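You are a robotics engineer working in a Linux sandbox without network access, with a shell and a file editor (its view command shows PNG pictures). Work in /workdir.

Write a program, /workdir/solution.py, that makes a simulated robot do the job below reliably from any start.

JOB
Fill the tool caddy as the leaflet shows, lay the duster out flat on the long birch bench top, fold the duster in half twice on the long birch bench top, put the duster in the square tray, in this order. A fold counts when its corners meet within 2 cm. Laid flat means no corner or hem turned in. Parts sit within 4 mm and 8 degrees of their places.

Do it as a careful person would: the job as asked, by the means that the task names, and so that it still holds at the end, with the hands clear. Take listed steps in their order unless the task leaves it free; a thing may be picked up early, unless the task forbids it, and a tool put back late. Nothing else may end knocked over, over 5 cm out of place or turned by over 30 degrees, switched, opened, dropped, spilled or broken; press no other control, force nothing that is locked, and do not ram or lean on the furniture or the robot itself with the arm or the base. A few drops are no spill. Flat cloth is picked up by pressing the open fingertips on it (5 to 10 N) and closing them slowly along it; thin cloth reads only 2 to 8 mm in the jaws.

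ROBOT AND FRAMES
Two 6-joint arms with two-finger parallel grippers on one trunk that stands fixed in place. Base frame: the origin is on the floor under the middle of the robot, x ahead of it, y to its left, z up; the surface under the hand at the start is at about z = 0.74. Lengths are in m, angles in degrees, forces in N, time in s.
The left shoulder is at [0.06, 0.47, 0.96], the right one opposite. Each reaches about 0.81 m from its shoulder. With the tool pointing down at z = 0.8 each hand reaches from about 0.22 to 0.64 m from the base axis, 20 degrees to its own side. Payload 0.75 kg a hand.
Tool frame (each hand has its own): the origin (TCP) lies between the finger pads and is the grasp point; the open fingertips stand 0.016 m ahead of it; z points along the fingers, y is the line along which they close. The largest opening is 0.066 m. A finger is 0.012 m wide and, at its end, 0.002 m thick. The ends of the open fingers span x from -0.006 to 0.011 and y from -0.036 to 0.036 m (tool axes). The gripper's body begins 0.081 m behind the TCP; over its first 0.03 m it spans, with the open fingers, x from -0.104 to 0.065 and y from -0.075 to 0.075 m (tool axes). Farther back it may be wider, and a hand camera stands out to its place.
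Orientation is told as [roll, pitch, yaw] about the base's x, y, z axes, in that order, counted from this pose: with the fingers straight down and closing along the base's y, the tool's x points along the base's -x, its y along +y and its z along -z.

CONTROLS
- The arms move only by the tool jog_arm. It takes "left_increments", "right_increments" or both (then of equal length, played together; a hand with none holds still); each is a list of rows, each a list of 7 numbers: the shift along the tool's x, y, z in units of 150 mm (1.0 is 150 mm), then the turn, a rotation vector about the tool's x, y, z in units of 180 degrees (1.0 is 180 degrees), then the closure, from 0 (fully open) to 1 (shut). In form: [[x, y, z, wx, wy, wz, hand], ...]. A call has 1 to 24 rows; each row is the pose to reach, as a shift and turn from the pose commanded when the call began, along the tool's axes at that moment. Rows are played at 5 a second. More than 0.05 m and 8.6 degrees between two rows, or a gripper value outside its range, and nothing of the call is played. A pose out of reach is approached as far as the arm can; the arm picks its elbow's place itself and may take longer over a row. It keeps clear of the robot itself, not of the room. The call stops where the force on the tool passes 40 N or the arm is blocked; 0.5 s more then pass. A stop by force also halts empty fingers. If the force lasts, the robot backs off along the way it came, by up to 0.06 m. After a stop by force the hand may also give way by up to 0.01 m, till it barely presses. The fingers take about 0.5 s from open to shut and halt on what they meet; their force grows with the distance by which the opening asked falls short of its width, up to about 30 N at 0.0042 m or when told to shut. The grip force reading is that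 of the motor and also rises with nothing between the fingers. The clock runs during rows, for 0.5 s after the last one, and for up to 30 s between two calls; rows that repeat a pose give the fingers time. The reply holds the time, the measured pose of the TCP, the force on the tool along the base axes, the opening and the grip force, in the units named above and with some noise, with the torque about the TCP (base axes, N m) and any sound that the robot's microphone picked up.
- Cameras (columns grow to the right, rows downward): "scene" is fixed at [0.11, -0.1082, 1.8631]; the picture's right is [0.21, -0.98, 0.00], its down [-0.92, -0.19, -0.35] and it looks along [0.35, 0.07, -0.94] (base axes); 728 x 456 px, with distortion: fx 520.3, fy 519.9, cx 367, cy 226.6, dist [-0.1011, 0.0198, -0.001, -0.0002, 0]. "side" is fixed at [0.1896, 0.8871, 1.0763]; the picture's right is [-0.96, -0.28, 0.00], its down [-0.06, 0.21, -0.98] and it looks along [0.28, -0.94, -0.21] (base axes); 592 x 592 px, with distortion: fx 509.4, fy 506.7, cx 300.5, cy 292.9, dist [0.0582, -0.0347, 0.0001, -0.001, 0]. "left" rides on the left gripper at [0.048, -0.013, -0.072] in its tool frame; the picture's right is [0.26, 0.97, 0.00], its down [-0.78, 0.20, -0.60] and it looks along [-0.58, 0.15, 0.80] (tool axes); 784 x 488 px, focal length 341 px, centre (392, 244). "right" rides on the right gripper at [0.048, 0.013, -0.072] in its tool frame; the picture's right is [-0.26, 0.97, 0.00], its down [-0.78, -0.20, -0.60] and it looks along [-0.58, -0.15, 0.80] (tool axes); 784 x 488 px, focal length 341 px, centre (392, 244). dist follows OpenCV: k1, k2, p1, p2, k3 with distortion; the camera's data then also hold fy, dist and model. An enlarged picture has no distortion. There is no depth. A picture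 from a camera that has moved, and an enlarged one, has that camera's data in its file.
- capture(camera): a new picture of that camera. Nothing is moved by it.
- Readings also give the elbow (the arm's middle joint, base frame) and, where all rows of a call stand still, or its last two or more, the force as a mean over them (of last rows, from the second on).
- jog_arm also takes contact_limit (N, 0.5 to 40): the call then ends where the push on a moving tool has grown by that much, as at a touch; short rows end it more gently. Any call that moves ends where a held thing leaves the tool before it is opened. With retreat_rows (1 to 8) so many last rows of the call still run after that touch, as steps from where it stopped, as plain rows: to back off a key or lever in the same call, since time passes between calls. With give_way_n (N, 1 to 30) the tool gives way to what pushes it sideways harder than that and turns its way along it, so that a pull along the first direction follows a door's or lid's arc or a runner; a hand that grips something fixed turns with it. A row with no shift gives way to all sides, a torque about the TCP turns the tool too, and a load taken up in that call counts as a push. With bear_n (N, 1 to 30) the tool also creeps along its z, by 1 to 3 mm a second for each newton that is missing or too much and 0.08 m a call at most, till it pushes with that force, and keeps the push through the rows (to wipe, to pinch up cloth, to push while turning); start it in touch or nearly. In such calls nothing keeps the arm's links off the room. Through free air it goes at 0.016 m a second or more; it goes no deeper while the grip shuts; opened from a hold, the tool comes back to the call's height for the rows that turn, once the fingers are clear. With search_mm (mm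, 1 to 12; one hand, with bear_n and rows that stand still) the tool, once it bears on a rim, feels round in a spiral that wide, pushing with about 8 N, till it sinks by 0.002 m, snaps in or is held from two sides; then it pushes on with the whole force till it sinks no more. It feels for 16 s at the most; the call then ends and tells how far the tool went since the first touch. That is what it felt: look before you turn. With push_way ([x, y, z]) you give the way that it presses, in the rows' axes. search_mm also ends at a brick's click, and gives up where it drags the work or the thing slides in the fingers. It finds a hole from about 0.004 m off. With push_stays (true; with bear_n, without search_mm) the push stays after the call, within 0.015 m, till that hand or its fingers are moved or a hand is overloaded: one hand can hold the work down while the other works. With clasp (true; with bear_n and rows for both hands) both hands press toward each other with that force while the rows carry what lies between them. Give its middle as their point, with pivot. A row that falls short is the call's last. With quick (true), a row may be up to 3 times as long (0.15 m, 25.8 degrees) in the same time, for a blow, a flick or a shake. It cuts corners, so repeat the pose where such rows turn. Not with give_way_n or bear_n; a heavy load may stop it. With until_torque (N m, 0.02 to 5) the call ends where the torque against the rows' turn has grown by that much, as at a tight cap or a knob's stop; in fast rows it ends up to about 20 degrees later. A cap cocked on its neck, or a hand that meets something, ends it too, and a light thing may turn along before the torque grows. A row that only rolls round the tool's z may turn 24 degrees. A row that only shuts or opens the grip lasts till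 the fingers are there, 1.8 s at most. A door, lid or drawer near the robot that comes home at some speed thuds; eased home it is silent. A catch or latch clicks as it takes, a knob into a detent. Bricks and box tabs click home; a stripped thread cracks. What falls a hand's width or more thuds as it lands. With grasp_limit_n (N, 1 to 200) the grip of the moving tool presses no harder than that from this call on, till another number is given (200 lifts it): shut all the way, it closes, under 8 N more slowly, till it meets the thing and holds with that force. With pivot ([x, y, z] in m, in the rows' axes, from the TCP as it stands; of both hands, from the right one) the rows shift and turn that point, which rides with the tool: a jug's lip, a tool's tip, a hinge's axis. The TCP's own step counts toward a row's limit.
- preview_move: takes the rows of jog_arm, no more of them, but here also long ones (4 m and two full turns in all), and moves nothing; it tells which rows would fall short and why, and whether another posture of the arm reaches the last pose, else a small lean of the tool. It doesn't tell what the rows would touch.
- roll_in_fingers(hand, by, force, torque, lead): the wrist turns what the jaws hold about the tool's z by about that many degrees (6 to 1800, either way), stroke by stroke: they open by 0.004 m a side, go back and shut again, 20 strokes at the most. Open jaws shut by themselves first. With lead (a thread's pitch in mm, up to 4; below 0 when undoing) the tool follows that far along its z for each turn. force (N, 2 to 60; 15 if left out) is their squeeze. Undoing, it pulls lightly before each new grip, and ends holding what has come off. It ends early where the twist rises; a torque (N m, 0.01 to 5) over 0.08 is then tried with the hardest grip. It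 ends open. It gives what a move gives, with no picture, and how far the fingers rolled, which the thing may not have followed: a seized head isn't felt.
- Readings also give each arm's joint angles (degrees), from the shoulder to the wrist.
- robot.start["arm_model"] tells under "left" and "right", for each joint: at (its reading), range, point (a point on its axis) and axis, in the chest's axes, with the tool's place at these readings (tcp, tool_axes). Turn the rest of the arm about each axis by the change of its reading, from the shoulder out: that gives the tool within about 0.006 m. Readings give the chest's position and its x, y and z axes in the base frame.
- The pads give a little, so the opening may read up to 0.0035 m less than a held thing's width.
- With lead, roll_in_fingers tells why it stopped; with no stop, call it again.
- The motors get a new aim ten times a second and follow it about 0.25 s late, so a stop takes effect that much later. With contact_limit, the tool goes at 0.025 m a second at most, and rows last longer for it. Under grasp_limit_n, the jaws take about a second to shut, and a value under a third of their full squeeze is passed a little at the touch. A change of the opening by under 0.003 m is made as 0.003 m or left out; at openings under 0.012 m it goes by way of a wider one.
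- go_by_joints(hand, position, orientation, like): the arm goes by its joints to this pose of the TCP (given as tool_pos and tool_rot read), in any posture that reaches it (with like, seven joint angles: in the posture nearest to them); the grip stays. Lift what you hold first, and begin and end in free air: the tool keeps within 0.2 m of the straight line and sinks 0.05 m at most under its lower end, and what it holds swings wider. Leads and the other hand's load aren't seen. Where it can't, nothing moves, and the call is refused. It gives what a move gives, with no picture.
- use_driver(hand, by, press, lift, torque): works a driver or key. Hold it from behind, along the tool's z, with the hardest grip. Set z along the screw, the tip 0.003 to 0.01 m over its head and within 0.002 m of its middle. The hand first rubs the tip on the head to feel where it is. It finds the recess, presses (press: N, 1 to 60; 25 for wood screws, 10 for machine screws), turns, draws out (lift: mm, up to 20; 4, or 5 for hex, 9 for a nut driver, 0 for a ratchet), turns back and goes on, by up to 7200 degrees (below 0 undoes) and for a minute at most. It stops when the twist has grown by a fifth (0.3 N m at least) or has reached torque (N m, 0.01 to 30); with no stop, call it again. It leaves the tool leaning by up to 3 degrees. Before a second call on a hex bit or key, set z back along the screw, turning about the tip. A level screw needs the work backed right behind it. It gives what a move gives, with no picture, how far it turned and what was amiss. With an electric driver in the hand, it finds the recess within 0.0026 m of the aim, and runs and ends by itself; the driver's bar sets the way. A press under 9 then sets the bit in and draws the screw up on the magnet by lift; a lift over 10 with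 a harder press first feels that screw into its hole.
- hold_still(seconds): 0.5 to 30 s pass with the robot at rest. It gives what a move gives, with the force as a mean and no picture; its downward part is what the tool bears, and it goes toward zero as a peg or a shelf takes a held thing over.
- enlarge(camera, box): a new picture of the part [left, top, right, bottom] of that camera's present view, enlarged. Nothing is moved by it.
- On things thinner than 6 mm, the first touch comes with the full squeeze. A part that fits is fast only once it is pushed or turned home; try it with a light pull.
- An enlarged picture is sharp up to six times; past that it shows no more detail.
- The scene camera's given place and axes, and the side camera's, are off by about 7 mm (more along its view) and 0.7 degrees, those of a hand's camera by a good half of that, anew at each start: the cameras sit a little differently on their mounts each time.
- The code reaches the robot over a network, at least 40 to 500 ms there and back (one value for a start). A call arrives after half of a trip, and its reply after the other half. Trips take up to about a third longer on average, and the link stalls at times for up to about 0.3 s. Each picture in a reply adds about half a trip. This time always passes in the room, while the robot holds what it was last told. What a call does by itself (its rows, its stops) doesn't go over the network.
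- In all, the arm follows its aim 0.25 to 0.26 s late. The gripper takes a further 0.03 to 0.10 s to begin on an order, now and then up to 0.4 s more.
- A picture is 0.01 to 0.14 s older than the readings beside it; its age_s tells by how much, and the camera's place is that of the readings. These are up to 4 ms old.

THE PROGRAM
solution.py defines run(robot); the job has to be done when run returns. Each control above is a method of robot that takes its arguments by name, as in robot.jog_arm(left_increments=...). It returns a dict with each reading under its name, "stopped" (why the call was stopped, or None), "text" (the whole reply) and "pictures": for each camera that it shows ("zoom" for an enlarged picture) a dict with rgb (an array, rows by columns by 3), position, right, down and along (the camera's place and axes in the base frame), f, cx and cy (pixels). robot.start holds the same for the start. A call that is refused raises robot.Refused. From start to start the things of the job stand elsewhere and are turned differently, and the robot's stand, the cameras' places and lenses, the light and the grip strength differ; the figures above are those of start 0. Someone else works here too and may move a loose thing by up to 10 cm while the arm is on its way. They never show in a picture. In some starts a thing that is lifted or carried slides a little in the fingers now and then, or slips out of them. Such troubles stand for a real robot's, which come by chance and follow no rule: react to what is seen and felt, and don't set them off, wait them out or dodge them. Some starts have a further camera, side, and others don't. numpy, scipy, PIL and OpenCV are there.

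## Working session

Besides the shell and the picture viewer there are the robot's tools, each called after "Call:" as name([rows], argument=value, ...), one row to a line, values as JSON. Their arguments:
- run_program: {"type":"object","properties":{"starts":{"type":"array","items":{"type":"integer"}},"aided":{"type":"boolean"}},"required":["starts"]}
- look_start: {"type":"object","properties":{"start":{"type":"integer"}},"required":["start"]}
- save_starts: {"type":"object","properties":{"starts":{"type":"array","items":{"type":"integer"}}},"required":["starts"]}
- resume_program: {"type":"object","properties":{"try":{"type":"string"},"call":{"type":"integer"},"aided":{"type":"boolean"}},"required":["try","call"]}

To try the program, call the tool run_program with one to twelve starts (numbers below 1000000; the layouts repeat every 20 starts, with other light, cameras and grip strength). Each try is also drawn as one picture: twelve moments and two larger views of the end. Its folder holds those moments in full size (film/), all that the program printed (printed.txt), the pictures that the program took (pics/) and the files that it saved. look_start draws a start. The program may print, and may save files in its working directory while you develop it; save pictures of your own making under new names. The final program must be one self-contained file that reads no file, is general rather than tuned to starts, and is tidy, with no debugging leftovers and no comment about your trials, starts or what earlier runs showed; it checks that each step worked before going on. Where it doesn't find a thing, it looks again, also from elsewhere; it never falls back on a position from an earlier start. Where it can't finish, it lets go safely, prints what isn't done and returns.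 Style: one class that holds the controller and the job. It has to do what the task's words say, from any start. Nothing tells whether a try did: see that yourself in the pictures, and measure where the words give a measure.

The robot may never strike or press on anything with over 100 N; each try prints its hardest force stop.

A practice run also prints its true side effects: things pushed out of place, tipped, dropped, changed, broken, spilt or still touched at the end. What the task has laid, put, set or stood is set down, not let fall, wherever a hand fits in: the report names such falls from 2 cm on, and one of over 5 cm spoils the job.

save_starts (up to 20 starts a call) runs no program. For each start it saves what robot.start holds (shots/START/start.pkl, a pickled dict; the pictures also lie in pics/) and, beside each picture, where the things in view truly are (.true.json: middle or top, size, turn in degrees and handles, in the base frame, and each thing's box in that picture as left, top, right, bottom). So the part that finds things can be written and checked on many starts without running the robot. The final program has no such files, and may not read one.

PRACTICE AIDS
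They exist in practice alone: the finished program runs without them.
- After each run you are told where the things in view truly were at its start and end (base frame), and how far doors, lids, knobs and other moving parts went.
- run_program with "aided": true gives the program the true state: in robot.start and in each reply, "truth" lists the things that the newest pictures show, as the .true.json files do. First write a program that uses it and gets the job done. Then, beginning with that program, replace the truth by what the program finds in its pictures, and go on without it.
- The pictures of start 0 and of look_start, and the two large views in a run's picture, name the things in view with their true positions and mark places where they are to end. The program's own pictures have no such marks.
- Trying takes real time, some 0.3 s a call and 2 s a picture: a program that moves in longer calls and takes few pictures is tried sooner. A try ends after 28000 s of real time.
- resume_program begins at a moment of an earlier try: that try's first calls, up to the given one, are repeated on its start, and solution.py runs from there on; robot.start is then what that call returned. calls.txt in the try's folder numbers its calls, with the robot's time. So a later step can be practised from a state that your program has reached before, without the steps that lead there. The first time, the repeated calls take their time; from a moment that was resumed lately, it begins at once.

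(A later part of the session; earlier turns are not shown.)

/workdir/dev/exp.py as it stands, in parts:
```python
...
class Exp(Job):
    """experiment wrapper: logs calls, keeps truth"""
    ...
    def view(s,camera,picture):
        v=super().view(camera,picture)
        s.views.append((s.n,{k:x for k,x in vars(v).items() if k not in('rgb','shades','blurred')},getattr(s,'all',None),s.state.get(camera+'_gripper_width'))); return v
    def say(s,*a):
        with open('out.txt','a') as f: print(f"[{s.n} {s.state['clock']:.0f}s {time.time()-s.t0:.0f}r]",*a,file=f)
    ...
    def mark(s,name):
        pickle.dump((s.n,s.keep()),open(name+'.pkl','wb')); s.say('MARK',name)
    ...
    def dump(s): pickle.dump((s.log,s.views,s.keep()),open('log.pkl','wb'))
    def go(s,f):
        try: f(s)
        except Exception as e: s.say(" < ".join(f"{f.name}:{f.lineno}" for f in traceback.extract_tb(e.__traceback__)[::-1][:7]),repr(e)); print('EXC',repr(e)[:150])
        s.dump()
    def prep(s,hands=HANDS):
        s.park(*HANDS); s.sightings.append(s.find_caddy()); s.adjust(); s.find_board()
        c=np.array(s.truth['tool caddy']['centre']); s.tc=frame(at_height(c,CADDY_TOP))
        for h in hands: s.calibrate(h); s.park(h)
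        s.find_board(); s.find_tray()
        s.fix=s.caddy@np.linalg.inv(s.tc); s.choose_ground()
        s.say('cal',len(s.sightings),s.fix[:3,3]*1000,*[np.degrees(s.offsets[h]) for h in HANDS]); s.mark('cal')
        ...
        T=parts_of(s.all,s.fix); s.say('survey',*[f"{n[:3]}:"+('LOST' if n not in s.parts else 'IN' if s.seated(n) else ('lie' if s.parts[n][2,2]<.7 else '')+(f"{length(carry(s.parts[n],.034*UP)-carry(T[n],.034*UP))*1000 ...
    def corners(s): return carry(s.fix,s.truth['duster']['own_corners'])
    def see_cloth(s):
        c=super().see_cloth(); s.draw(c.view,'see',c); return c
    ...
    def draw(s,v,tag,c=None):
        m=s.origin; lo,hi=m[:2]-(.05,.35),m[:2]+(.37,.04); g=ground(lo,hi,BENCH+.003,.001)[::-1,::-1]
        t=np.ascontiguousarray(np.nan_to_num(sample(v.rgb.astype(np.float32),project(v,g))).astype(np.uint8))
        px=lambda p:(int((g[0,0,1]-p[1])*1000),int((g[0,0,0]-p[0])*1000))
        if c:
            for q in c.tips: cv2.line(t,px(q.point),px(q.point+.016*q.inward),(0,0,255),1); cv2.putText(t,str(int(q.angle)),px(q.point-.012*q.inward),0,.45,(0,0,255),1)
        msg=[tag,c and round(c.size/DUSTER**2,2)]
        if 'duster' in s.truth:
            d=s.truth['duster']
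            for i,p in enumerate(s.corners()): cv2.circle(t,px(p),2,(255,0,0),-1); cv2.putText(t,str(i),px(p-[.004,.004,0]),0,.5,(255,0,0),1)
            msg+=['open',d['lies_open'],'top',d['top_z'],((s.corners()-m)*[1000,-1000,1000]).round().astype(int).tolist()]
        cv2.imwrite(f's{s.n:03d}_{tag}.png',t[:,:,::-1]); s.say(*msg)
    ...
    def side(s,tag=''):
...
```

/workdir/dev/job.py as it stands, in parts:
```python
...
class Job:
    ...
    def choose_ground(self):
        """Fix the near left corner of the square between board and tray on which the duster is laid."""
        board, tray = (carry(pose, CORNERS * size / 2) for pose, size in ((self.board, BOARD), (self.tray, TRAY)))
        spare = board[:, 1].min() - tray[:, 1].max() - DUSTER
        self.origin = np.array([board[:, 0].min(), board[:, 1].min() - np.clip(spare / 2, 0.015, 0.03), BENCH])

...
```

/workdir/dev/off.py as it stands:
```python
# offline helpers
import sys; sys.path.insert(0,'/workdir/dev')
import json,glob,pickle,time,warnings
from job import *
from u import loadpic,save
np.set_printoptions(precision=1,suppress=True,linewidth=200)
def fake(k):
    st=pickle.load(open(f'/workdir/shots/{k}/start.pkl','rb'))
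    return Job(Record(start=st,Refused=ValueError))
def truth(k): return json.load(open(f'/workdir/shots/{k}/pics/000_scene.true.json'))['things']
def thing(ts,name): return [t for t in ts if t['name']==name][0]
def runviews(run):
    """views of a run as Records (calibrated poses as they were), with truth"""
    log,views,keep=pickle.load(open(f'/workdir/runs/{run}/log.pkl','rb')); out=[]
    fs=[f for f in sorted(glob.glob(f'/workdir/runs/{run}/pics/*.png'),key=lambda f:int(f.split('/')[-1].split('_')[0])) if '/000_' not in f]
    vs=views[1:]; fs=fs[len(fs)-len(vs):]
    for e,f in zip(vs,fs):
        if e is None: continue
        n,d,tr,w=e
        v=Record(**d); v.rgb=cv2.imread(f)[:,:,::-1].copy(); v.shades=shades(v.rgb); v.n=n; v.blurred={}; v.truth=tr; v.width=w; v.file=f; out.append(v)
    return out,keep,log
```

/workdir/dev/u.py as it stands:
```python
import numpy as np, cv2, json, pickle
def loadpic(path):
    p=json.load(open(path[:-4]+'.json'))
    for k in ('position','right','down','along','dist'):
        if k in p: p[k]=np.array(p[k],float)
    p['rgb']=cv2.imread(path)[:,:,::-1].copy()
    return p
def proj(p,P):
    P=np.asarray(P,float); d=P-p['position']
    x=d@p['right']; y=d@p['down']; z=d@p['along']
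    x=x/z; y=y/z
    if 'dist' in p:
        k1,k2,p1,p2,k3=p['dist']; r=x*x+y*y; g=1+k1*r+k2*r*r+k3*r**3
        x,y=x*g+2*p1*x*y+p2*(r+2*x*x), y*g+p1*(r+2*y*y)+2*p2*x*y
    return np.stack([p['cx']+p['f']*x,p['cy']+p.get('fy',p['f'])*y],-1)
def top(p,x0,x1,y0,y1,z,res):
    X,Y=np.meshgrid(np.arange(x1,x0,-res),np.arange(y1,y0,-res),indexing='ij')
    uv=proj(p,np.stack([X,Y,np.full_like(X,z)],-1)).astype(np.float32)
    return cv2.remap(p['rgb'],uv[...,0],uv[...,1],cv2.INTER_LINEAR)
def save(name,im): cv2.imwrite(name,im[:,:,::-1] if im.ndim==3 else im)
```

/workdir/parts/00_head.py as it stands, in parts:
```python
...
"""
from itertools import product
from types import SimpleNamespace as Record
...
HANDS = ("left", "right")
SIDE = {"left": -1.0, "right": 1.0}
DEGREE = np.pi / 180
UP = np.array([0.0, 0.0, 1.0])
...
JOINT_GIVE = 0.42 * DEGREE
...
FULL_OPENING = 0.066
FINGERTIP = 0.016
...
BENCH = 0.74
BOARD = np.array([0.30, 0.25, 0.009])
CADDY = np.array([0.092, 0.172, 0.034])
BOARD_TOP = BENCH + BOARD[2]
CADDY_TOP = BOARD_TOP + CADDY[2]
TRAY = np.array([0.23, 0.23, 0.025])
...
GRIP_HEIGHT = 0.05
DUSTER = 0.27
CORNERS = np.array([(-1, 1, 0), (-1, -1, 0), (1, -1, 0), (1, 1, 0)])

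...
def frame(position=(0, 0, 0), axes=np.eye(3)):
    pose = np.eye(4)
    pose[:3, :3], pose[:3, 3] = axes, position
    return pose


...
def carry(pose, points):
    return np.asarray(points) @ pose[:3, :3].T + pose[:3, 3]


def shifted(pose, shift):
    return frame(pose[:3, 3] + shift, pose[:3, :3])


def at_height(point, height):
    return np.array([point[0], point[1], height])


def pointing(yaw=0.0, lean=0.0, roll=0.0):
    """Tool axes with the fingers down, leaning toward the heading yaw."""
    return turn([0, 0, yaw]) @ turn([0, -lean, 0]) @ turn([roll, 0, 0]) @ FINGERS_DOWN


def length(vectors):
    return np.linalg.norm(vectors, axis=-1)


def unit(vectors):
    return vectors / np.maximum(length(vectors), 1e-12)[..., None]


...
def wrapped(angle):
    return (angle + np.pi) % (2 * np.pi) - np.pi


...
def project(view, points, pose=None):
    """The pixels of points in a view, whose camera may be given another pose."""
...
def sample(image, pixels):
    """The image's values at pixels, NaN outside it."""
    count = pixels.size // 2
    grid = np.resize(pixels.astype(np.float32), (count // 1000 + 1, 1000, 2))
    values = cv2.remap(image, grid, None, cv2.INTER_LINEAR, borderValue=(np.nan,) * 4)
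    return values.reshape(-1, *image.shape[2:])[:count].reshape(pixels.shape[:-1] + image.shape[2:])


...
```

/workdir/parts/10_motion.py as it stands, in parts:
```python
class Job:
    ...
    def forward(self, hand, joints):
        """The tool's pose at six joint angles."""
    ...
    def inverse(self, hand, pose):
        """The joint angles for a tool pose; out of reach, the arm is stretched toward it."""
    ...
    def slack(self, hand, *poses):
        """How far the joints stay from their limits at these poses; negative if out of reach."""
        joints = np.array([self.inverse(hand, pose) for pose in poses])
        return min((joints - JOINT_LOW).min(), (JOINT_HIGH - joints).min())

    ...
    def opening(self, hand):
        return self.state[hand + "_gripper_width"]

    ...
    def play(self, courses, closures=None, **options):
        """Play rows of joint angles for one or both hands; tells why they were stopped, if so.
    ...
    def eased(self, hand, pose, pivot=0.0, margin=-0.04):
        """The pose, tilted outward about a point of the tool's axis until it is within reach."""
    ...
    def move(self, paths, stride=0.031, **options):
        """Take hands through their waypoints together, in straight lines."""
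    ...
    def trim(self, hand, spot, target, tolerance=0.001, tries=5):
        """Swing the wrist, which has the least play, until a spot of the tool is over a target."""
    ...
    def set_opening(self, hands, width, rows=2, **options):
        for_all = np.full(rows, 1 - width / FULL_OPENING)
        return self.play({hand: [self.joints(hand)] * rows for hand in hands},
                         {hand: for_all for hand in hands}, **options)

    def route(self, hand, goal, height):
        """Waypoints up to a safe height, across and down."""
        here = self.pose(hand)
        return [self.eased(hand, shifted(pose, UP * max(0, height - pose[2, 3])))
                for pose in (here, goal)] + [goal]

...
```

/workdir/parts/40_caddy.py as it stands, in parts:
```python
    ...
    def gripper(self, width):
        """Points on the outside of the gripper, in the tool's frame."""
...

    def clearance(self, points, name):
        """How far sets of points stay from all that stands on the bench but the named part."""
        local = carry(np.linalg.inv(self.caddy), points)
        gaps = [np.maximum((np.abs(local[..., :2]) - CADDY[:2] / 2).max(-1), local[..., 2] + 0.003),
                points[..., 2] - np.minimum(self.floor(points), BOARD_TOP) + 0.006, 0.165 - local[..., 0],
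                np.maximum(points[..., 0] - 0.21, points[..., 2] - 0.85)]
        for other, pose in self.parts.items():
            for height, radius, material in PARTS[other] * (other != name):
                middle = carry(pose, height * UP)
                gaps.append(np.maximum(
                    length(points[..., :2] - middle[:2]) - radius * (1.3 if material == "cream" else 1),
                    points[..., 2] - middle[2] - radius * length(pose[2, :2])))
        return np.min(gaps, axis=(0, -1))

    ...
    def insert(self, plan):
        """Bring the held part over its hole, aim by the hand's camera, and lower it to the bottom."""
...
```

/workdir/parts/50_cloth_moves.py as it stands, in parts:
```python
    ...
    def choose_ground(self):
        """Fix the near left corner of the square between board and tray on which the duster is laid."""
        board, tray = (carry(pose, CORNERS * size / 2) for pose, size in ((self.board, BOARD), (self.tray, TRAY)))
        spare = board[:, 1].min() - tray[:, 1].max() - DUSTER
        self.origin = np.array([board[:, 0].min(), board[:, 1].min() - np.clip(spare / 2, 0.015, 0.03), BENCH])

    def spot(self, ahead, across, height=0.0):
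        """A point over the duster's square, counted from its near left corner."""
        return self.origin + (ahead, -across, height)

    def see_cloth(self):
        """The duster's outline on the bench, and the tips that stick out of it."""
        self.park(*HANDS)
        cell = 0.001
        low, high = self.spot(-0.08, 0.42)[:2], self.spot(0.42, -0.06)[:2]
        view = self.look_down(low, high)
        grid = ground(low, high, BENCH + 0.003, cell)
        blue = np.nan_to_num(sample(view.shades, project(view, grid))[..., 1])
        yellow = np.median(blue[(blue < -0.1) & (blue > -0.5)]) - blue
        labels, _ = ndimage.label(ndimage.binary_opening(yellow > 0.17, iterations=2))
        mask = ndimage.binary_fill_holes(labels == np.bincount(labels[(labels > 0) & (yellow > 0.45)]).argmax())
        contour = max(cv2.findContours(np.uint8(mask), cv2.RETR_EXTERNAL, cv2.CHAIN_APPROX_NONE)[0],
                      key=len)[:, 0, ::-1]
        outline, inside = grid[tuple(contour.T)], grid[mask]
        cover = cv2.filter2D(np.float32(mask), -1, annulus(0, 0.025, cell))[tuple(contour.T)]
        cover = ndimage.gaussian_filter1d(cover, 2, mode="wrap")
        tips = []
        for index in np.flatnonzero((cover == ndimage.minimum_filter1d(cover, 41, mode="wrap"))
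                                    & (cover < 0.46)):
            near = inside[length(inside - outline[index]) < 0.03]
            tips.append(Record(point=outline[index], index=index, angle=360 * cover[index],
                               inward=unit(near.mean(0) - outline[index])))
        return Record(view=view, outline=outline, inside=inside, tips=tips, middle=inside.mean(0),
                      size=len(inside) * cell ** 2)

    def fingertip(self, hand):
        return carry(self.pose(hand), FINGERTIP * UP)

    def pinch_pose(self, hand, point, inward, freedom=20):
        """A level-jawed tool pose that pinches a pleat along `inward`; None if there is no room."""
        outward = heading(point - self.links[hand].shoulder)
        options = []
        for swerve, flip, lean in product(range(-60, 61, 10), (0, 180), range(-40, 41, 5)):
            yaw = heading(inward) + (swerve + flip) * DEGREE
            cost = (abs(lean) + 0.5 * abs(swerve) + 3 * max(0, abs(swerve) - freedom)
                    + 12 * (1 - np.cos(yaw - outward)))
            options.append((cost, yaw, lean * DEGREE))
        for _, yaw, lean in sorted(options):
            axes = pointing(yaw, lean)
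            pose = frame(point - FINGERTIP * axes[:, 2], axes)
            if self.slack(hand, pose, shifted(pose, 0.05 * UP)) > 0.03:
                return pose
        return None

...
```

```bash
cd /workdir
python - <<'E'
p='/workdir/parts/00_head.py'; s=open(p).read()
s=s.replace('DUSTER = 0.27\n','DUSTER = 0.30\n')
open(p,'w').write(s)
p='/workdir/parts/40_caddy.py'; s=open(p).read()
old=s[s.index("    def clearance("):s.index("        for other, pose in self.parts.items():")]
new='''    def clearance(self, points, name=None):
        """How far sets of points stay from all that stands on the bench but the named part."""
        caddy, board, tray = (carry(np.linalg.inv(pose), points) for pose in (self.caddy, self.board, self.tray))
        heights = points[..., 2]
        gaps = [np.maximum((np.abs(caddy[..., :2]) - CADDY[:2] / 2).max(-1), heights - CADDY_TOP + 0.003),
                np.maximum((np.abs(board[..., :2]) - BOARD[:2] / 2).max(-1), heights - BOARD_TOP + 0.003),
                np.maximum(np.abs(np.abs(tray[..., :2]).max(-1) - 0.111) - 0.005, heights - BENCH - TRAY[2]),
                heights - BENCH + 0.012, 0.165 - caddy[..., 0],
                np.maximum(points[..., 0] - 0.21, heights - 0.85)]
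'''
s=s.replace(old,new)
open(p,'w').write(s)
p='/workdir/parts/50_cloth_moves.py'; s=open(p).read()
s=s.replace("np.clip(spare / 2, 0.015, 0.03), BENCH])","np.clip(spare / 2, 0.01, 0.025), BENCH])").replace("np.array([board[:, 0].min(),","np.array([board[:, 0].min() - 0.01,")
s=s.replace("self.spot(-0.08, 0.42)[:2], self.spot(0.42, -0.06)[:2]","self.spot(-0.07, 0.44)[:2], self.spot(0.44, -0.06)[:2]")
s=s[:s.index("    def pinch_pose(")]+'''    def plan_pinch(self, hand, tip, inset, other=None):
        """A pinch of a pleat that runs in from a tip, clear of all else; None if there is no room."""
        outward = heading(tip.point - self.links[hand].shoulder)
        options = []
        for swerve, flip, lean, deeper in product(range(-45, 46, 15), (0, 180), range(-35, 36, 7), (0, 0.008)):
            yaw = heading(tip.inward) + (swerve + flip) * DEGREE
            cost = (abs(lean) + 0.03 * swerve ** 2 + 12 * (1 - np.cos(yaw - outward)) + 6000 * deeper)
            options.append((cost, yaw, lean * DEGREE, deeper))
        points = self.gripper(2 * inset)
        for _, yaw, lean, deeper in sorted(options):
            axes, point = pointing(yaw, lean), at_height(tip.point + (inset + deeper) * tip.inward, BENCH)
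            pose = frame(point - FINGERTIP * axes[:, 2], axes)
            if self.slack(hand, pose, shifted(pose, 0.05 * UP)) > 0.03:
                outside = carry(pose, points)
                if self.clearance(outside) > 0.002 and (
                        other is None or length(outside[:, None] - other.outside).min() > 0.04):
                    return Record(hand=hand, point=point, pose=pose, outside=outside, width=2 * inset,
                                  heading=heading(tip.inward), twist=yaw - heading(tip.inward))
        return None

    def pressing(self, hand, pose, force):
        """The joint angles to command so that the fingertips press straight down at a pose."""
        joints = self.inverse(hand, pose)
        sinks = np.array([carry(pose, FINGERTIP * UP)[2] - carry(self.forward(hand, joints + 0.001 * step),
                                                                 FINGERTIP * UP)[2] for step in np.eye(6)])
        return joints + JOINT_GIVE * force * sinks / 0.001

    def pinch(self, plan, force=6):
        """Press the open fingertips on the cloth and close them along it."""
        hand = plan.hand
        self.closure[hand] = 1 - plan.width / FULL_OPENING
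        self.move({hand: self.route(hand, shifted(plan.pose, 0.05 * UP), 0.87)})
        self.move({hand: shifted(plan.pose, 0.01 * UP)}, stride=0.015)
        self.trim(hand, FINGERTIP * UP, plan.point, 0.0015, 2)
        low = shifted(self.pose(hand), UP * (BENCH - self.fingertip(hand)[2]))
        touch, press = self.inverse(hand, low), self.pressing(hand, low, force)
        course = [*np.linspace(self.joints(hand), touch, 3)[1:], *np.linspace(touch, press, 4), *[press] * 12]
        closing = np.r_[[self.closure[hand]] * 8, np.linspace(self.closure[hand], 1, 9), 1]
        self.play({hand: course}, {hand: closing})
        self.say('pressed', (self.fingertip(hand) - plan.point) * 1000, self.state[hand + '_wrist_force'])
        self.move({hand: shifted(low, 0.006 * UP)}, stride=0.005)
        self.pleats[hand] = plan
        self.pinched(plan)
        return self.opening(hand) > 0.0008

    def holding_pose(self, hand, point):
        """The most upright tool pose with the fingertips at a point and the pleat about as wanted."""
        outward = heading(point - self.links[hand].shoulder)
        yaw = outward + np.clip(wrapped(self.pleats[hand].heading + self.pleats[hand].twist - outward), -2.6, 2.6)
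        return self.eased(hand, frame(point + FINGERTIP * UP, pointing(yaw)), FINGERTIP, 0.06)

    def lead_cloth(self, paths, stride=0.025, **options):
        """Take fingertips through points."""
        return self.move({hand: [self.holding_pose(hand, point) for point in path]
                          for hand, path in paths.items()}, stride, **options)

    def let_go(self, *hands, width=0.03):
        self.set_opening(hands, width, 3)
        self.move({hand: self.eased(hand, shifted(self.pose(hand), 0.07 * UP)) for hand in hands})

    def drag_out(self, plan):
        """Let the duster hang from one tip and lay it out behind that tip."""
        if self.pinch(plan):
            self.lead_cloth({"right": [self.fingertip("right") + 0.15 * UP]})
            plan.heading = -25 * DEGREE
            self.lead_cloth({"right": [self.spot(0.28, 0.19, 0.45), self.spot(0.34, 0.22, 0.43),
                                       self.spot(0.28, 0.19, 0.35), self.spot(0.06, 0.065, 0.05),
                                       self.spot(0.01, 0.04, 0.012)]})
        self.let_go("right")

    def lead_pair(self, path, span, **options):
        """Take the two hands, `span` apart, through points that are told by (ahead, height)."""
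        return self.lead_cloth({hand: [self.spot(ahead, DUSTER / 2 + SIDE[hand] * span / 2, height)
                                       for ahead, height in path] for hand in HANDS}, **options)

    def stretch(self, span, ahead):
        """Widen the hands until the cloth between them is taut; tells how far apart they are."""
        while True:
            self.lead_pair([(ahead, 0.34)], span)
            apart = length(self.fingertip("left") - self.fingertip("right"))
            self.say('stretch', round(span, 3), round(apart, 3))
            if span - apart > 0.007 or span > 0.26:
                return min(span, apart)
            span = min(span + 0.012, 0.265)

    def spread(self, left, right, toward):
        """Hold the duster taut by two tips and lay it down by drawing it toward the robot or away."""
        if self.pinch(left) and self.pinch(right):
            apart = self.fingertip("right") - self.fingertip("left")
            span = min(length(apart) - 0.02, 0.265)
            self.lead_cloth({hand: [self.fingertip(hand) + 0.12 * UP - SIDE[hand] * 0.01 * unit(apart)]
                             for hand in HANDS})
            for plan in (left, right):
                plan.heading += -np.pi / 2 - heading(apart)
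            ahead = 0.12 if toward else 0.02
            self.lead_pair([(ahead, 0.34)], span)
            span = self.stretch(min(span + 0.012, 0.265), ahead)
            self.side('hang2')
            if toward:
                self.lead_pair([(0.33, 0.305), (0.27, 0.265), (0.06, 0.05), (0.015, 0.012)], span)
            else:
                self.lead_pair([(-0.02, 0.31), (0.05, 0.275), (0.18, 0.15), (0.18, 0.08)], span)
                self.lead_pair([(0.16, 0.018)], min(span, 0.22))
        self.let_go(*HANDS)
'''
open(p,'w').write(s)
p='/workdir/dev/exp.py'; s=open(p).read()
s=s.replace("lo,hi=m[:2]-(.05,.35),m[:2]+(.37,.04)","lo,hi=m[:2]-(.04,.36),m[:2]+(.40,.03)")
s=s.replace("    def corners(s):","""    def pinched(s,p):
        d=length(s.corners()-p.point); s.say('pinch',p.hand,'corner',d.argmin(),round(d.min()*1000),'lean',round(np.degrees(np.arccos(-p.pose[2,2]))),'w',round(s.opening(p.hand)*1000,1))
    def corners(s):""")
open(p,'w').write(s)
E
cat > parts/60_flatten.py <<'E'

    # ---- Laying the duster flat ----

    def outline_tip(self, cloth, index, angle=180.0):
        near = cloth.inside[length(cloth.inside - cloth.outline[index]) < 0.03]
        return Record(point=cloth.outline[index], index=index, angle=angle,
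                      inward=unit(near.mean(0) - cloth.outline[index]))

    def crookedness(self, cloth, left, right):
        """How far the outline strays from the line between two tips, and whether it lies beyond them."""
        across = np.cross(UP, unit(right.point - left.point))
        offsets = np.roll((cloth.outline - left.point) @ across, -left.index)
        arcs = np.split(offsets, [(right.index - left.index) % len(offsets)])
        return min(np.abs(arc).max() for arc in arcs), offsets.mean() > 0

    def flatten_once(self, cloth, daring):
        """Choose the most promising way to open the duster further, and do it."""
        pairs = []
        for left, right in permutations(cloth.tips, 2):
            span = length(left.point - right.point)
            if 0.16 < span < 0.33:
                crooked, beyond = self.crookedness(cloth, left, right)
                merit = (min(span, 0.29) / 0.1 - sum(max(0, tip.angle - 110) for tip in (left, right)) / 20
                         - min(crooked, 0.04) / 0.04 + 0.3 * beyond + daring * self.chance.normal())
                pairs.append((merit, left, right, beyond or crooked > 0.025))
        extent = length(cloth.outline[::5, None] - cloth.outline[::5]).max()
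        for merit, left, right, toward in sorted(pairs, key=lambda pair: -pair[0]) * int(extent > 0.3):
            first = merit > -1 and self.plan_pinch("left", left, 0.019)
            second = first and self.plan_pinch("right", right, 0.019, first)
            if second:
                self.say('SPREAD', round(merit, 1), int(left.angle), int(right.angle), toward)
                return self.spread(first, second, toward)
        for tip in sorted(cloth.tips, key=lambda tip: tip.angle - 200 * length(tip.point - cloth.middle)):
            plan = self.plan_pinch("right", tip, 0.019)
            if plan:
                self.say('DRAG', int(tip.angle))
                return self.drag_out(plan)
E
sed -i 's/from itertools import product/from itertools import permutations, product/' parts/00_head.py
python build.py
cat > solution.py <<'E'
import sys; sys.path.insert(0,'/workdir/dev')
from exp import *
def main(s):
    s.prep()
    for i in range(5):
        c=s.see_cloth(); s.mark(f'it{i}'); s.flatten_once(c,0)
    s.see_cloth(); s.mark('it5')
def run(robot): Exp(robot).go(main)
E
python - <<'E'
import sys; sys.path.insert(0,'/workdir/dev')
from off import *
s=fake(0)
for lean in (0,30):
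  pose=frame([.45,-.2,.756],pointing(.6,lean*DEGREE)); print(np.degrees(s.pressing('right',pose,6)-s.inverse('right',pose)), (s.forward('right',s.pressing('right',pose,6))-pose)[:3,3]*1000)
E
```

```text
1213 lines
[ 0.   1.2  0.6 -0.  -0.   0. ] [ -6.9  -4.8 -12.1]
[-0.   1.2  0.7  0.   0.3 -0. ] [ -8.5  -6.  -13.5]
```

Call:
run_program(starts=[1,4,9,13,15,19], aided=true)

```text
start 1: the program ran to its end; ended at 345 s after 122 calls; force stops 0; side effects: none; picture: runs/021_start1/film.png
truly, at the start (base frame, m): parts tube middle [0.434, 0.011, 0.783], turned -151.0 degrees; parts tube middle [0.343, -0.004, 0.783], turned -90.0 degrees; parts tube middle [0.396, 0.151, 0.783], turned -112.0 degrees; parts tube middle [0.347, 0.077, 0.783], turned -90.0 degrees; gear oil dropper middle [0.441, 0.16, 0.789], turned -109.0 degrees; round pin punch middle [0.43, 0.08, 0.791], turned -90.0 degrees; duster middle [0.527, -0.223, 0.756], its own corners [[0.594, -0.164, 0.741], [0.623, -0.238, 0.744], [0.456, -0.223, 0.741], [0.489, -0.136, 0.741]], 26% lying open; long birch bench top top [0.67, -0.21, 0.74], turned -90.0 degrees; square tray top [0.397, -0.528, 0.744], turned -92.0 degrees; caddy board middle [0.45, 0.08, 0.744], turned -90.0 degrees; tool caddy middle [0.535, 0.08, 0.766], turned -90.0 degrees
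truly, at the end (base frame, m): parts tube middle [0.433, 0.012, 0.783], turned -151.0 degrees; parts tube middle [0.342, -0.002, 0.783], turned -90.0 degrees; parts tube middle [0.396, 0.153, 0.783], turned -112.0 degrees; parts tube middle [0.347, 0.079, 0.783], turned -90.0 degrees; gear oil dropper middle [0.441, 0.161, 0.789], turned -109.0 degrees; round pin punch middle [0.43, 0.081, 0.791], turned -90.0 degrees; duster middle [0.466, -0.192, 0.751], its own corners [[0.498, -0.191, 0.748], [0.285, -0.102, 0.741], [0.514, -0.19, 0.749], [0.602, -0.263, 0.742]], 48% lying open; long birch bench top top [0.67, -0.21, 0.74], turned -90.0 degrees; square tray top [0.397, -0.528, 0.744], turned -92.0 degrees

start 4: the program ran to its end; ended at 311 s after 114 calls; force stops 0; side effects: none; picture: runs/021_start4/film.png
truly, at the start (base frame, m): parts tube middle [0.405, 0.023, 0.783], turned -36.0 degrees; parts tube middle [0.351, 0.062, 0.783], turned 54.0 degrees; parts tube middle [0.3, 0.126, 0.783], turned -140.0 degrees; parts tube middle [0.406, 0.171, 0.783], turned -21.0 degrees; gear oil dropper middle [0.312, 0.194, 0.789], turned 117.0 degrees; round pin punch middle [0.38, 0.13, 0.791], turned -90.0 degrees; duster middle [0.465, -0.205, 0.756], its own corners [[0.542, -0.164, 0.741], [0.552, -0.248, 0.743], [0.377, -0.19, 0.741], [0.427, -0.111, 0.741]], 26% lying open; long birch bench top top [0.62, -0.16, 0.74], turned -90.0 degrees; square tray top [0.38, -0.457, 0.744], turned -95.0 degrees; caddy board middle [0.4, 0.13, 0.744], turned -90.0 degrees; tool caddy middle [0.485, 0.13, 0.766], turned -90.0 degrees
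truly, at the end (base frame, m): parts tube middle [0.405, 0.023, 0.783], turned -36.0 degrees; parts tube middle [0.351, 0.062, 0.783], turned 54.0 degrees; parts tube middle [0.3, 0.126, 0.783], turned -140.0 degrees; parts tube middle [0.406, 0.171, 0.783], turned -21.0 degrees; gear oil dropper middle [0.312, 0.194, 0.789], turned 117.0 degrees; round pin punch middle [0.38, 0.13, 0.791], turned -90.0 degrees; duster middle [0.39, -0.118, 0.75], its own corners [[0.519, -0.125, 0.741], [0.364, -0.121, 0.741], [0.229, -0.085, 0.747], [0.424, -0.099, 0.741]], 32% lying open; long birch bench top top [0.62, -0.16, 0.74], turned -90.0 degrees; square tray top [0.38, -0.457, 0.744], turned -95.0 degrees; caddy board middle [0.4, 0.13, 0.744], turned -90.0 degrees

start 9: the program ran to its end; ended at 296 s after 113 calls; force stops 0; side effects: none; picture: runs/021_start9/film.png
truly, at the start (base frame, m): parts tube middle [0.403, 0.04, 0.783], turned 117.0 degrees; parts tube middle [0.352, -0.028, 0.783], turned 76.0 degrees; parts tube middle [0.428, 0.165, 0.783], turned -90.0 degrees; parts tube middle [0.362, 0.103, 0.783], turned -80.0 degrees; gear oil dropper middle [0.345, 0.16, 0.789], turned -90.0 degrees; round pin punch middle [0.43, 0.08, 0.791], turned -90.0 degrees; duster middle [0.467, -0.222, 0.756], its own corners [[0.545, -0.196, 0.741], [0.555, -0.277, 0.752], [0.388, -0.206, 0.741], [0.409, -0.164, 0.742]], 24% lying open; long birch bench top top [0.67, -0.21, 0.74], turned -90.0 degrees; square tray top [0.421, -0.509, 0.744], turned -84.0 degrees; caddy board middle [0.45, 0.08, 0.744], turned -90.0 degrees; tool caddy middle [0.535, 0.08, 0.766], turned -90.0 degrees
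truly, at the end (base frame, m): parts tube middle [0.403, 0.04, 0.783], turned 117.0 degrees; parts tube middle [0.352, -0.028, 0.783], turned 76.0 degrees; parts tube middle [0.428, 0.165, 0.783], turned -90.0 degrees; parts tube middle [0.362, 0.103, 0.783], turned -80.0 degrees; gear oil dropper middle [0.345, 0.16, 0.789], turned -90.0 degrees; round pin punch middle [0.43, 0.08, 0.791], turned -90.0 degrees; duster middle [0.42, -0.2, 0.752], its own corners [[0.427, -0.153, 0.74], [0.266, -0.092, 0.741], [0.461, -0.178, 0.743], [0.503, -0.302, 0.755]], 43% lying open; long birch bench top top [0.67, -0.21, 0.74], turned -90.0 degrees; square tray top [0.421, -0.509, 0.744], turned -84.0 degrees

start 13: the program ran to its end; ended at 388 s after 132 calls; force stops 0; side effects: none; picture: runs/021_start13/film.png
truly, at the start (base frame, m): parts tube middle [0.44, 0.104, 0.783], turned -70.0 degrees; parts tube middle [0.365, 0.061, 0.783], turned -9.0 degrees; parts tube middle [0.455, 0.221, 0.783], turned 105.0 degrees; parts tube middle [0.365, 0.106, 0.783], turned 90.0 degrees; gear oil dropper middle [0.34, 0.234, 0.789], turned 2.0 degrees; round pin punch middle [0.43, 0.18, 0.791], turned -90.0 degrees; duster middle [0.424, -0.133, 0.758], its own corners [[0.506, -0.075, 0.741], [0.517, -0.162, 0.748], [0.333, -0.16, 0.743], [0.399, -0.049, 0.741]], 27% lying open; long birch bench top top [0.67, -0.11, 0.74], turned -90.0 degrees; square tray top [0.425, -0.406, 0.744], turned -85.0 degrees; caddy board middle [0.45, 0.18, 0.744], turned -90.0 degrees; tool caddy middle [0.535, 0.18, 0.766], turned -90.0 degrees; square tray middle [0.425, -0.406, 0.752], turned -85.0 degrees
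truly, at the end (base frame, m): parts tube middle [0.44, 0.104, 0.783], turned -70.0 degrees; parts tube middle [0.365, 0.061, 0.783], turned -9.0 degrees; parts tube middle [0.455, 0.221, 0.783], turned 105.0 degrees; parts tube middle [0.365, 0.106, 0.783], turned 90.0 degrees; gear oil dropper middle [0.34, 0.234, 0.789], turned 2.0 degrees; round pin punch middle [0.43, 0.18, 0.791], turned -90.0 degrees; duster middle [0.392, -0.145, 0.746], its own corners [[0.288, 0.028, 0.743], [0.562, -0.07, 0.742], [0.399, -0.262, 0.741], [0.372, -0.229, 0.742]], 67% lying open; long birch bench top top [0.67, -0.11, 0.74], turned -90.0 degrees; square tray top [0.425, -0.406, 0.744], turned -85.0 degrees

start 15: the program ran to its end; ended at 402 s after 131 calls; force stops 0; side effects: none; picture: runs/021_start15/film.png
truly, at the start (base frame, m): parts tube middle [0.342, 0.026, 0.783], turned 41.0 degrees; parts tube middle [0.408, 0.056, 0.783], turned 52.0 degrees; parts tube middle [0.397, 0.187, 0.783], turned 45.0 degrees; parts tube middle [0.336, 0.124, 0.783], turned -142.0 degrees; gear oil dropper middle [0.306, 0.189, 0.789], turned 144.0 degrees; round pin punch middle [0.38, 0.13, 0.791], turned -90.0 degrees; duster middle [0.373, -0.152, 0.756], its own corners [[0.437, -0.13, 0.741], [0.472, -0.191, 0.754], [0.26, -0.169, 0.741], [0.294, -0.119, 0.746]], 25% lying open; long birch bench top top [0.62, -0.16, 0.74], turned -90.0 degrees; square tray top [0.384, -0.467, 0.744], turned -90.0 degrees; tool caddy middle [0.485, 0.13, 0.766], turned -90.0 degrees; caddy board middle [0.4, 0.13, 0.744], turned -90.0 degrees
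truly, at the end (base frame, m): parts tube middle [0.342, 0.026, 0.783], turned 41.0 degrees; parts tube middle [0.408, 0.056, 0.783], turned 52.0 degrees; parts tube middle [0.397, 0.187, 0.783], turned 45.0 degrees; parts tube middle [0.336, 0.124, 0.783], turned -142.0 degrees; gear oil dropper middle [0.306, 0.189, 0.789], turned 144.0 degrees; round pin punch middle [0.38, 0.13, 0.791], turned -90.0 degrees; duster middle [0.269, -0.15, 0.755], its own corners [[0.264, -0.285, 0.742], [0.273, -0.044, 0.74], [0.223, -0.174, 0.743], [0.377, -0.169, 0.741]], 22% lying open; long birch bench top top [0.62, -0.16, 0.74], turned -90.0 degrees; square tray top [0.384, -0.467, 0.744], turned -90.0 degrees; caddy board middle [0.4, 0.13, 0.744], turned -90.0 degrees

start 19: the program ran to its end; ended at 416 s after 138 calls; force stops 1, the hardest at 40 N; side effects: none; picture: runs/021_start19/film.png
truly, at the start (base frame, m): parts tube middle [0.397, 0.016, 0.783], turned 26.0 degrees; parts tube middle [0.404, 0.069, 0.783], turned -34.0 degrees; parts tube middle [0.395, 0.198, 0.783], turned 137.0 degrees; parts tube middle [0.321, 0.124, 0.783], turned 44.0 degrees; gear oil dropper middle [0.309, 0.176, 0.789], turned -42.0 degrees; round pin punch middle [0.38, 0.13, 0.791], turned -90.0 degrees; duster middle [0.441, -0.182, 0.757], its own corners [[0.494, -0.121, 0.741], [0.535, -0.186, 0.743], [0.351, -0.224, 0.741], [0.398, -0.108, 0.741]], 27% lying open; long birch bench top top [0.62, -0.16, 0.74], turned -90.0 degrees; square tray top [0.373, -0.478, 0.744], turned -92.0 degrees; caddy board middle [0.4, 0.13, 0.744], turned -90.0 degrees; tool caddy middle [0.485, 0.13, 0.766], turned -90.0 degrees
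truly, at the end (base frame, m): parts tube middle [0.397, 0.016, 0.783], turned 26.0 degrees; parts tube middle [0.404, 0.069, 0.783], turned -34.0 degrees; parts tube middle [0.395, 0.198, 0.783], turned 137.0 degrees; parts tube middle [0.321, 0.124, 0.783], turned 44.0 degrees; gear oil dropper middle [0.309, 0.176, 0.789], turned -42.0 degrees; round pin punch middle [0.38, 0.13, 0.791], turned -90.0 degrees; duster middle [0.328, -0.152, 0.746], its own corners [[0.449, -0.246, 0.741], [0.258, -0.313, 0.741], [0.312, -0.052, 0.741], [0.367, -0.025, 0.74]], 61% lying open; long birch bench top top [0.62, -0.16, 0.74], turned -90.0 degrees; square tray top [0.373, -0.478, 0.744], turned -92.0 degrees; caddy board middle [0.4, 0.13, 0.744], turned -90.0 degrees
```

```bash
cd /workdir && cat > cl.py <<'E'
import sys,glob,re
for d in sorted(glob.glob(f'/workdir/runs/{sys.argv[1]}_*'),key=lambda d:int(d.split('start')[1])):
    o=d.split('start')[1]+':'
    for l in open(d+'/out.txt'):
        w=l.split('] ',1)[-1].split()
        if not w: continue
        if w[0]=='see': o+=f" |{w[3] if len(w)>3 else w[1]}|"
        elif w[0]=='pinch': o+=f" {w[1][0].upper()}{w[3]}:{w[4]}/{w[-1]}"
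        elif w[0]=='STOP': o+=' LEFT' if 'left the tool' in l else ' FORCE' if 'force' in l else ' STOP'
        elif w[0].isupper() and w[0]!='MARK': o+=' '+w[0][:2]+'('+','.join(x[0] if x in('True','False') else x for x in w[1:])+')'
        elif 'Error' in l or 'Refused' in l: o+=' '+l[:200]
    print(o)
E
python cl.py 021; grep -h pressed runs/021_start1/out.txt runs/021_start19/out.txt | cut -d']' -f2- | tr -s ' ' | tr '\n' ';'; python grid.py 021 0.55 see
```

```text
1: |0.26| DR(105) R1:27/2.0 |0.35| SP(-0.4,147,115,T) L1:51/3.1 R3:20/1.8 |0.45| SP(1.4,75,111,F) LEFT L1:32/2.0 R0:22/2.0 |0.35| DR(70) R1:18/1.8 |0.44| DR(75) R1:23/2.0 |0.48|
4: |0.26| DR(97) R0:29/3.6 |0.29| DR(100) R0:25/5.6 |0.33| SP(1.4,47,119,T) L0:18/2.3 R2:75/2.0 |0.34| SP(1.9,64,95,T) L0:27/5.1 LEFT R2:18/2.0 |0.36| DR(76) R2:33/2.3 |0.32|
9: |0.24| DR(99) R1:34/1.6 |0.37| SP(1.6,90,115,T) L1:11/5.9 R3:19/0.0 |0.37| SP(1.9,59,108,T) L1:21/2.3 R3:14/0.0 |0.39| SP(2.2,72,110,T) L1:21/2.7 R3:19/1.2 LEFT |0.29| DR(88) R1:32/11.7 |0.43|
13: |0.27| DR(105) R0:44/7.5 |0.35| DR(107) R0:24/1.8 |0.45| SP(1.9,53,115,T) L0:22/2.0 R3:75/3.2 |0.68| SP(2.9,54,105,T) L0:23/2.0 R3:74/2.0 |0.68| SP(2.7,53,106,T) L0:21/1.5 R3:70/3.5 |0.67|
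15: |0.25| DR(87) R1:36/1.6 |0.35| DR(58) LEFT R1:24/1.6 |0.36| SP(0.8,71,132,T) L1:21/2.7 R3:43/2.1 |0.45| SP(2.3,90,122,T) L1:18/2.6 R3:18/1.6 |0.48| SP(1.7,100,103,T) L1:19/10.7 R0:16/1.8 |0.22|
19: |0.27| DR(109) R2:40/1.7 |0.39| SP(2.7,95,104,T) LEFT L2:39/1.7 R1:11/1.7 |0.8| SP(0.9,136,86,T) L2:114/2.0 R1:32/9.5 |0.64| SP(2.9,106,102,T) L2:100/2.0 R1:2/1.4 |0.62| SP(2.8,88,72,T) L2:40/2.0 FORCE R1:7/1.7 |0.61|
 pressed [1.3 1.7 2.4] [2.5, 2.4, 15.7]; pressed [11.1 -0.5 6.4] [-1.9, 5.1, 15.2]; pressed [0.5 0.6 0.9] [0.5, 0.3, 14.9]; pressed [1.4 0.1 0.8] [1.6, -3.7, 0.3]; pressed [-2.6 1.9 1.5] [7.3, 5.0, 15.8]; pressed [-0.4 -1.8 -0.5] [-5.3, -4.4, 16.0]; pressed [ 1. -1.4 -0.2] [-0.1, -0.3, 15.1]; pressed [ 1.8 -1.8 0.3] [3.6, 0.5, 11.3]; pressed [ 1.1 -3.3 1.5] [3.9, -7.9, 1.2]; pressed [-1.9 -0.3 -0.1] [-2.6, -2.6, 17.9]; pressed [ 3. -1.3 1.5] [3.1, -1.9, 14.4]; pressed [-0.7 5. 1.3] [0.5, 3.6, 15.7]; pressed [-3.2 -1.9 1.2] [-2.0, 6.2, 14.7]; pressed [-0.7 3.6 1.4] [1.4, 2.9, 16.1]; pressed [-2.8 -2.3 2.4] [3.7, -8.4, 15.8]; pressed [-0.1 -0.4 0.6] [-1.8, -0.9, 1.5];(1458, 1290, 3)
```

View /workdir/v/a.png

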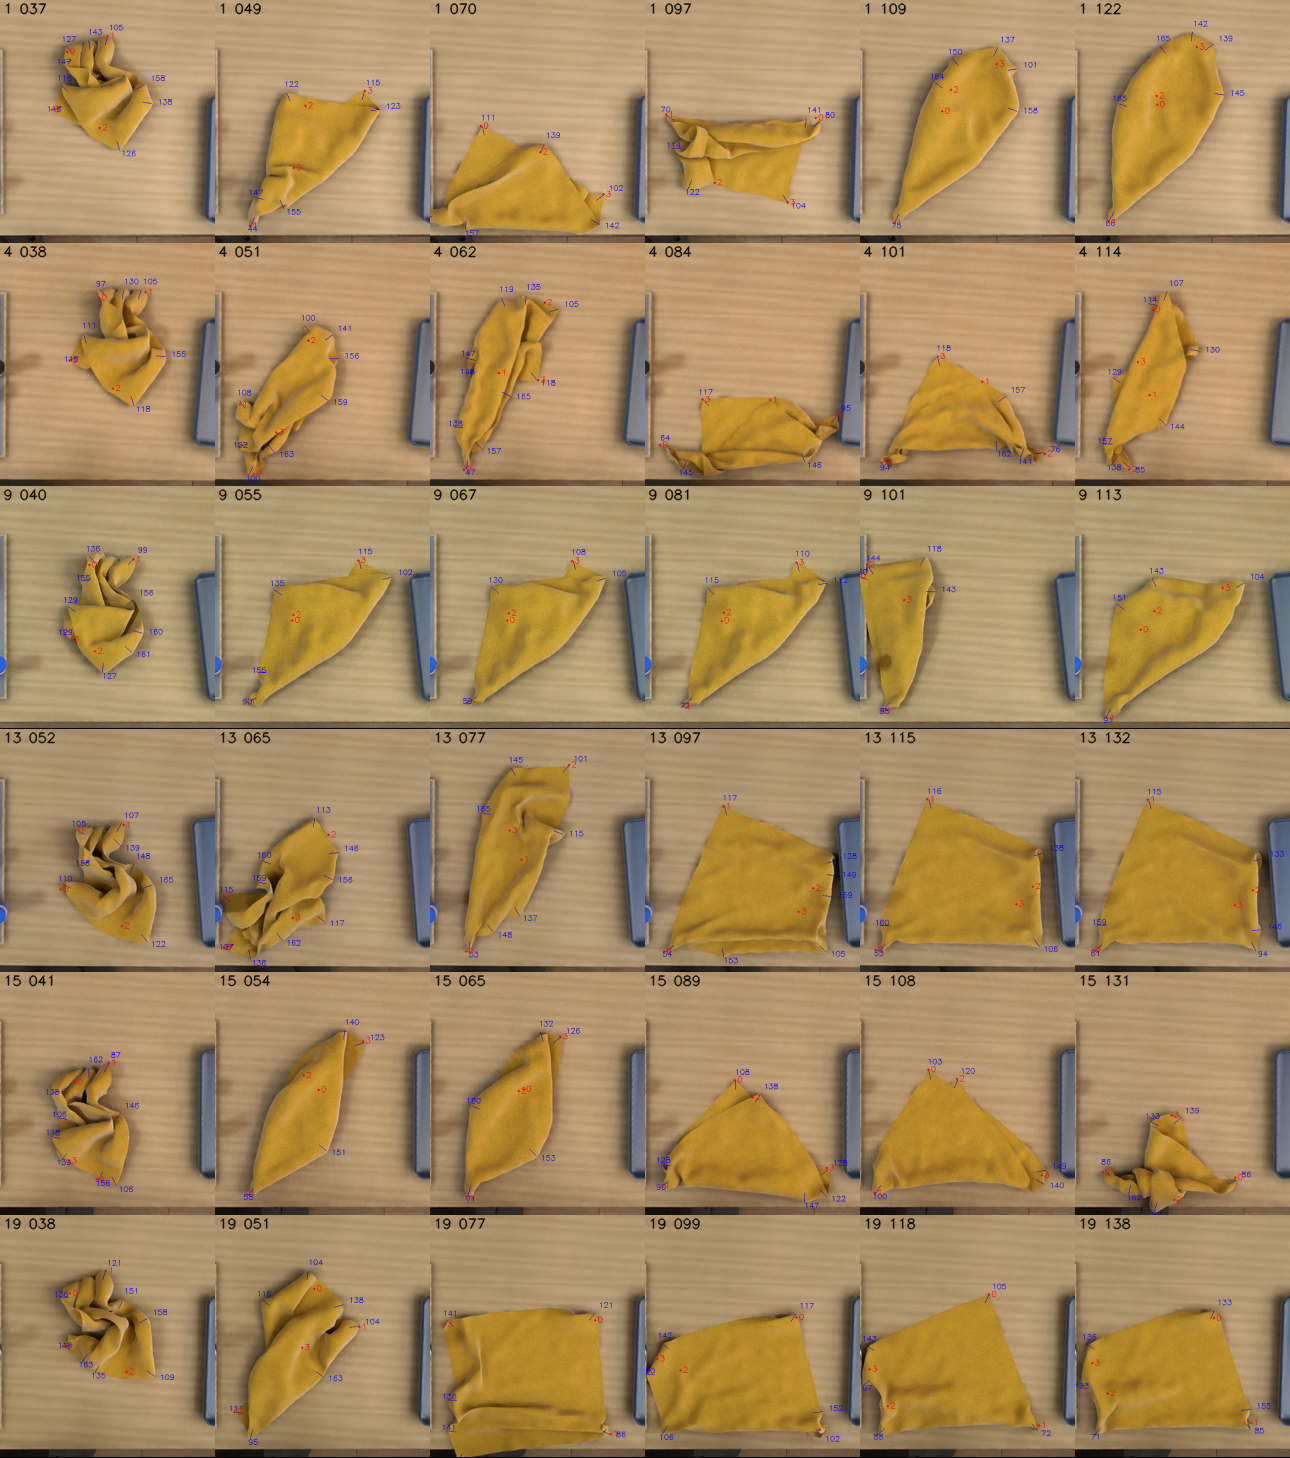

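```bash
cd /workdir && cat > dev/offc.py <<'E'
from off import *
class Off(Job):
    def __init__(s,keep): vars(s).update(keep); s.choose_ground()
    def park(s,*h): pass
    def look_down(s,*a): return s.v
    def say(s,*a): print(*a)
def cloths(pats):
    for pat in pats:
      for d in sorted(glob.glob(f'/workdir/runs/{pat}')):
        run=d.split('/')[-1]; vs,keep,log=runviews(run); s=Off(keep); ns={int(f.split('/s')[-1].split('_')[0]) for f in glob.glob(d+'/s*_see.png')}
        for v in vs:
            if v.n in ns and v.camera=='scene' and any(t['name']=='duster' for t in v.truth):
                v.shades=v.shades-s.casts['scene']; s.v=v; c=s.see_cloth(); t=thing(v.truth,'duster'); c.true=carry(s.fix,t['own_corners']); c.open=t['lies_open']; c.tag=f'{run[:3]}.{run[9:]}.{v.n}'
                yield s,c
E
cat > t1.py <<'E'
import sys; sys.path.insert(0,'/workdir/dev')
from offc import *
R=[];P=[]
for s,c in cloths(['019_*','021_*']):
    if c.open<.3: continue
    sh=sample(c.view.shades,project(c.view,c.inside)); 
    top=sh[sh[:,1]<np.percentile(sh[:,1],30)]; yb,br=np.median(top[:,1]),np.median(top[:,2])
    from scipy.spatial import cKDTree
    depth=cKDTree(c.outline).query(c.inside)[0]
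    for t in c.tips:
        if t.angle>135: continue
        d=length(c.inside-t.point); m=(d<.03)&(depth>.0025); rim=(d<.04)&(depth>.002)&(depth<.005)
        if m.sum()<10: continue
        err=length((c.true-t.point)[:,:2]).min()
        R.append([err*1000,t.angle,(d<.05).sum()/(np.pi*2500)*360,sh[m,2].std()*100,(sh[m,1].mean()-yb)*100,(sh[m,2].mean()-br)*100,(sh[rim,1].mean()-yb)*100])
        a=np.c_[t.inward,np.cross(UP,t.inward)]; g=np.stack(np.meshgrid(np.arange(-.012,.048,.00075),np.arange(-.03,.03,.00075),indexing='ij'),-1)@a.T+t.point
        P.append(np.nan_to_num(sample(c.view.rgb.astype(np.float32),project(c.view,g))).astype(np.uint8)[:,:,::-1].copy())
R=np.array(R); pickle.dump((R,P),open('v/tips.pkl','wb'))
T=R[:,0]<14; F=R[:,0]>25; fl=R[:,1]>92
print(T.sum(),F.sum())
for n,m in (('true flat',T&fl),('true narrow',T&~fl),('false',F)): print(n,m.sum(),'\n',np.percentile(R[m],[10,50,90],axis=0))
rng=np.random.default_rng(0); rows=[]
for m in (T&fl,F&fl):
    ii=rng.permutation(np.flatnonzero(m))[:36]; rows+= [np.hstack([P[i] for i in ii[k:k+18]]) for k in (0,18)]
cv2.imwrite('v/a.png',np.vstack(rows))
E
rm v/a.png; python t1.py
```

```text
128 73
true flat 84 
 [[  0.8 100.3  81.4   1.8   1.5  -9.4   9. ]
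 [  1.9 110.7  99.5   4.2   4.2   1.4  14.2]
 [  9.3 124.1 111.5  15.   12.1   6.9  24.2]]
true narrow 44 
 [[  1.6  54.   48.7   3.4   4.8 -13.1  13.4]
 [  3.8  75.6  60.5   6.4  16.   -1.7  25.5]
 [  9.5  86.1  80.5  18.4  26.8   6.   30.8]]
false 73 
 [[ 40.2 102.9  86.5   3.7   3.8 -14.5  12.6]
 [ 62.5 117.7 112.4   9.5  11.1  -1.1  20.8]
 [109.5 132.5 127.1  19.6  24.5   8.3  30.1]]
```

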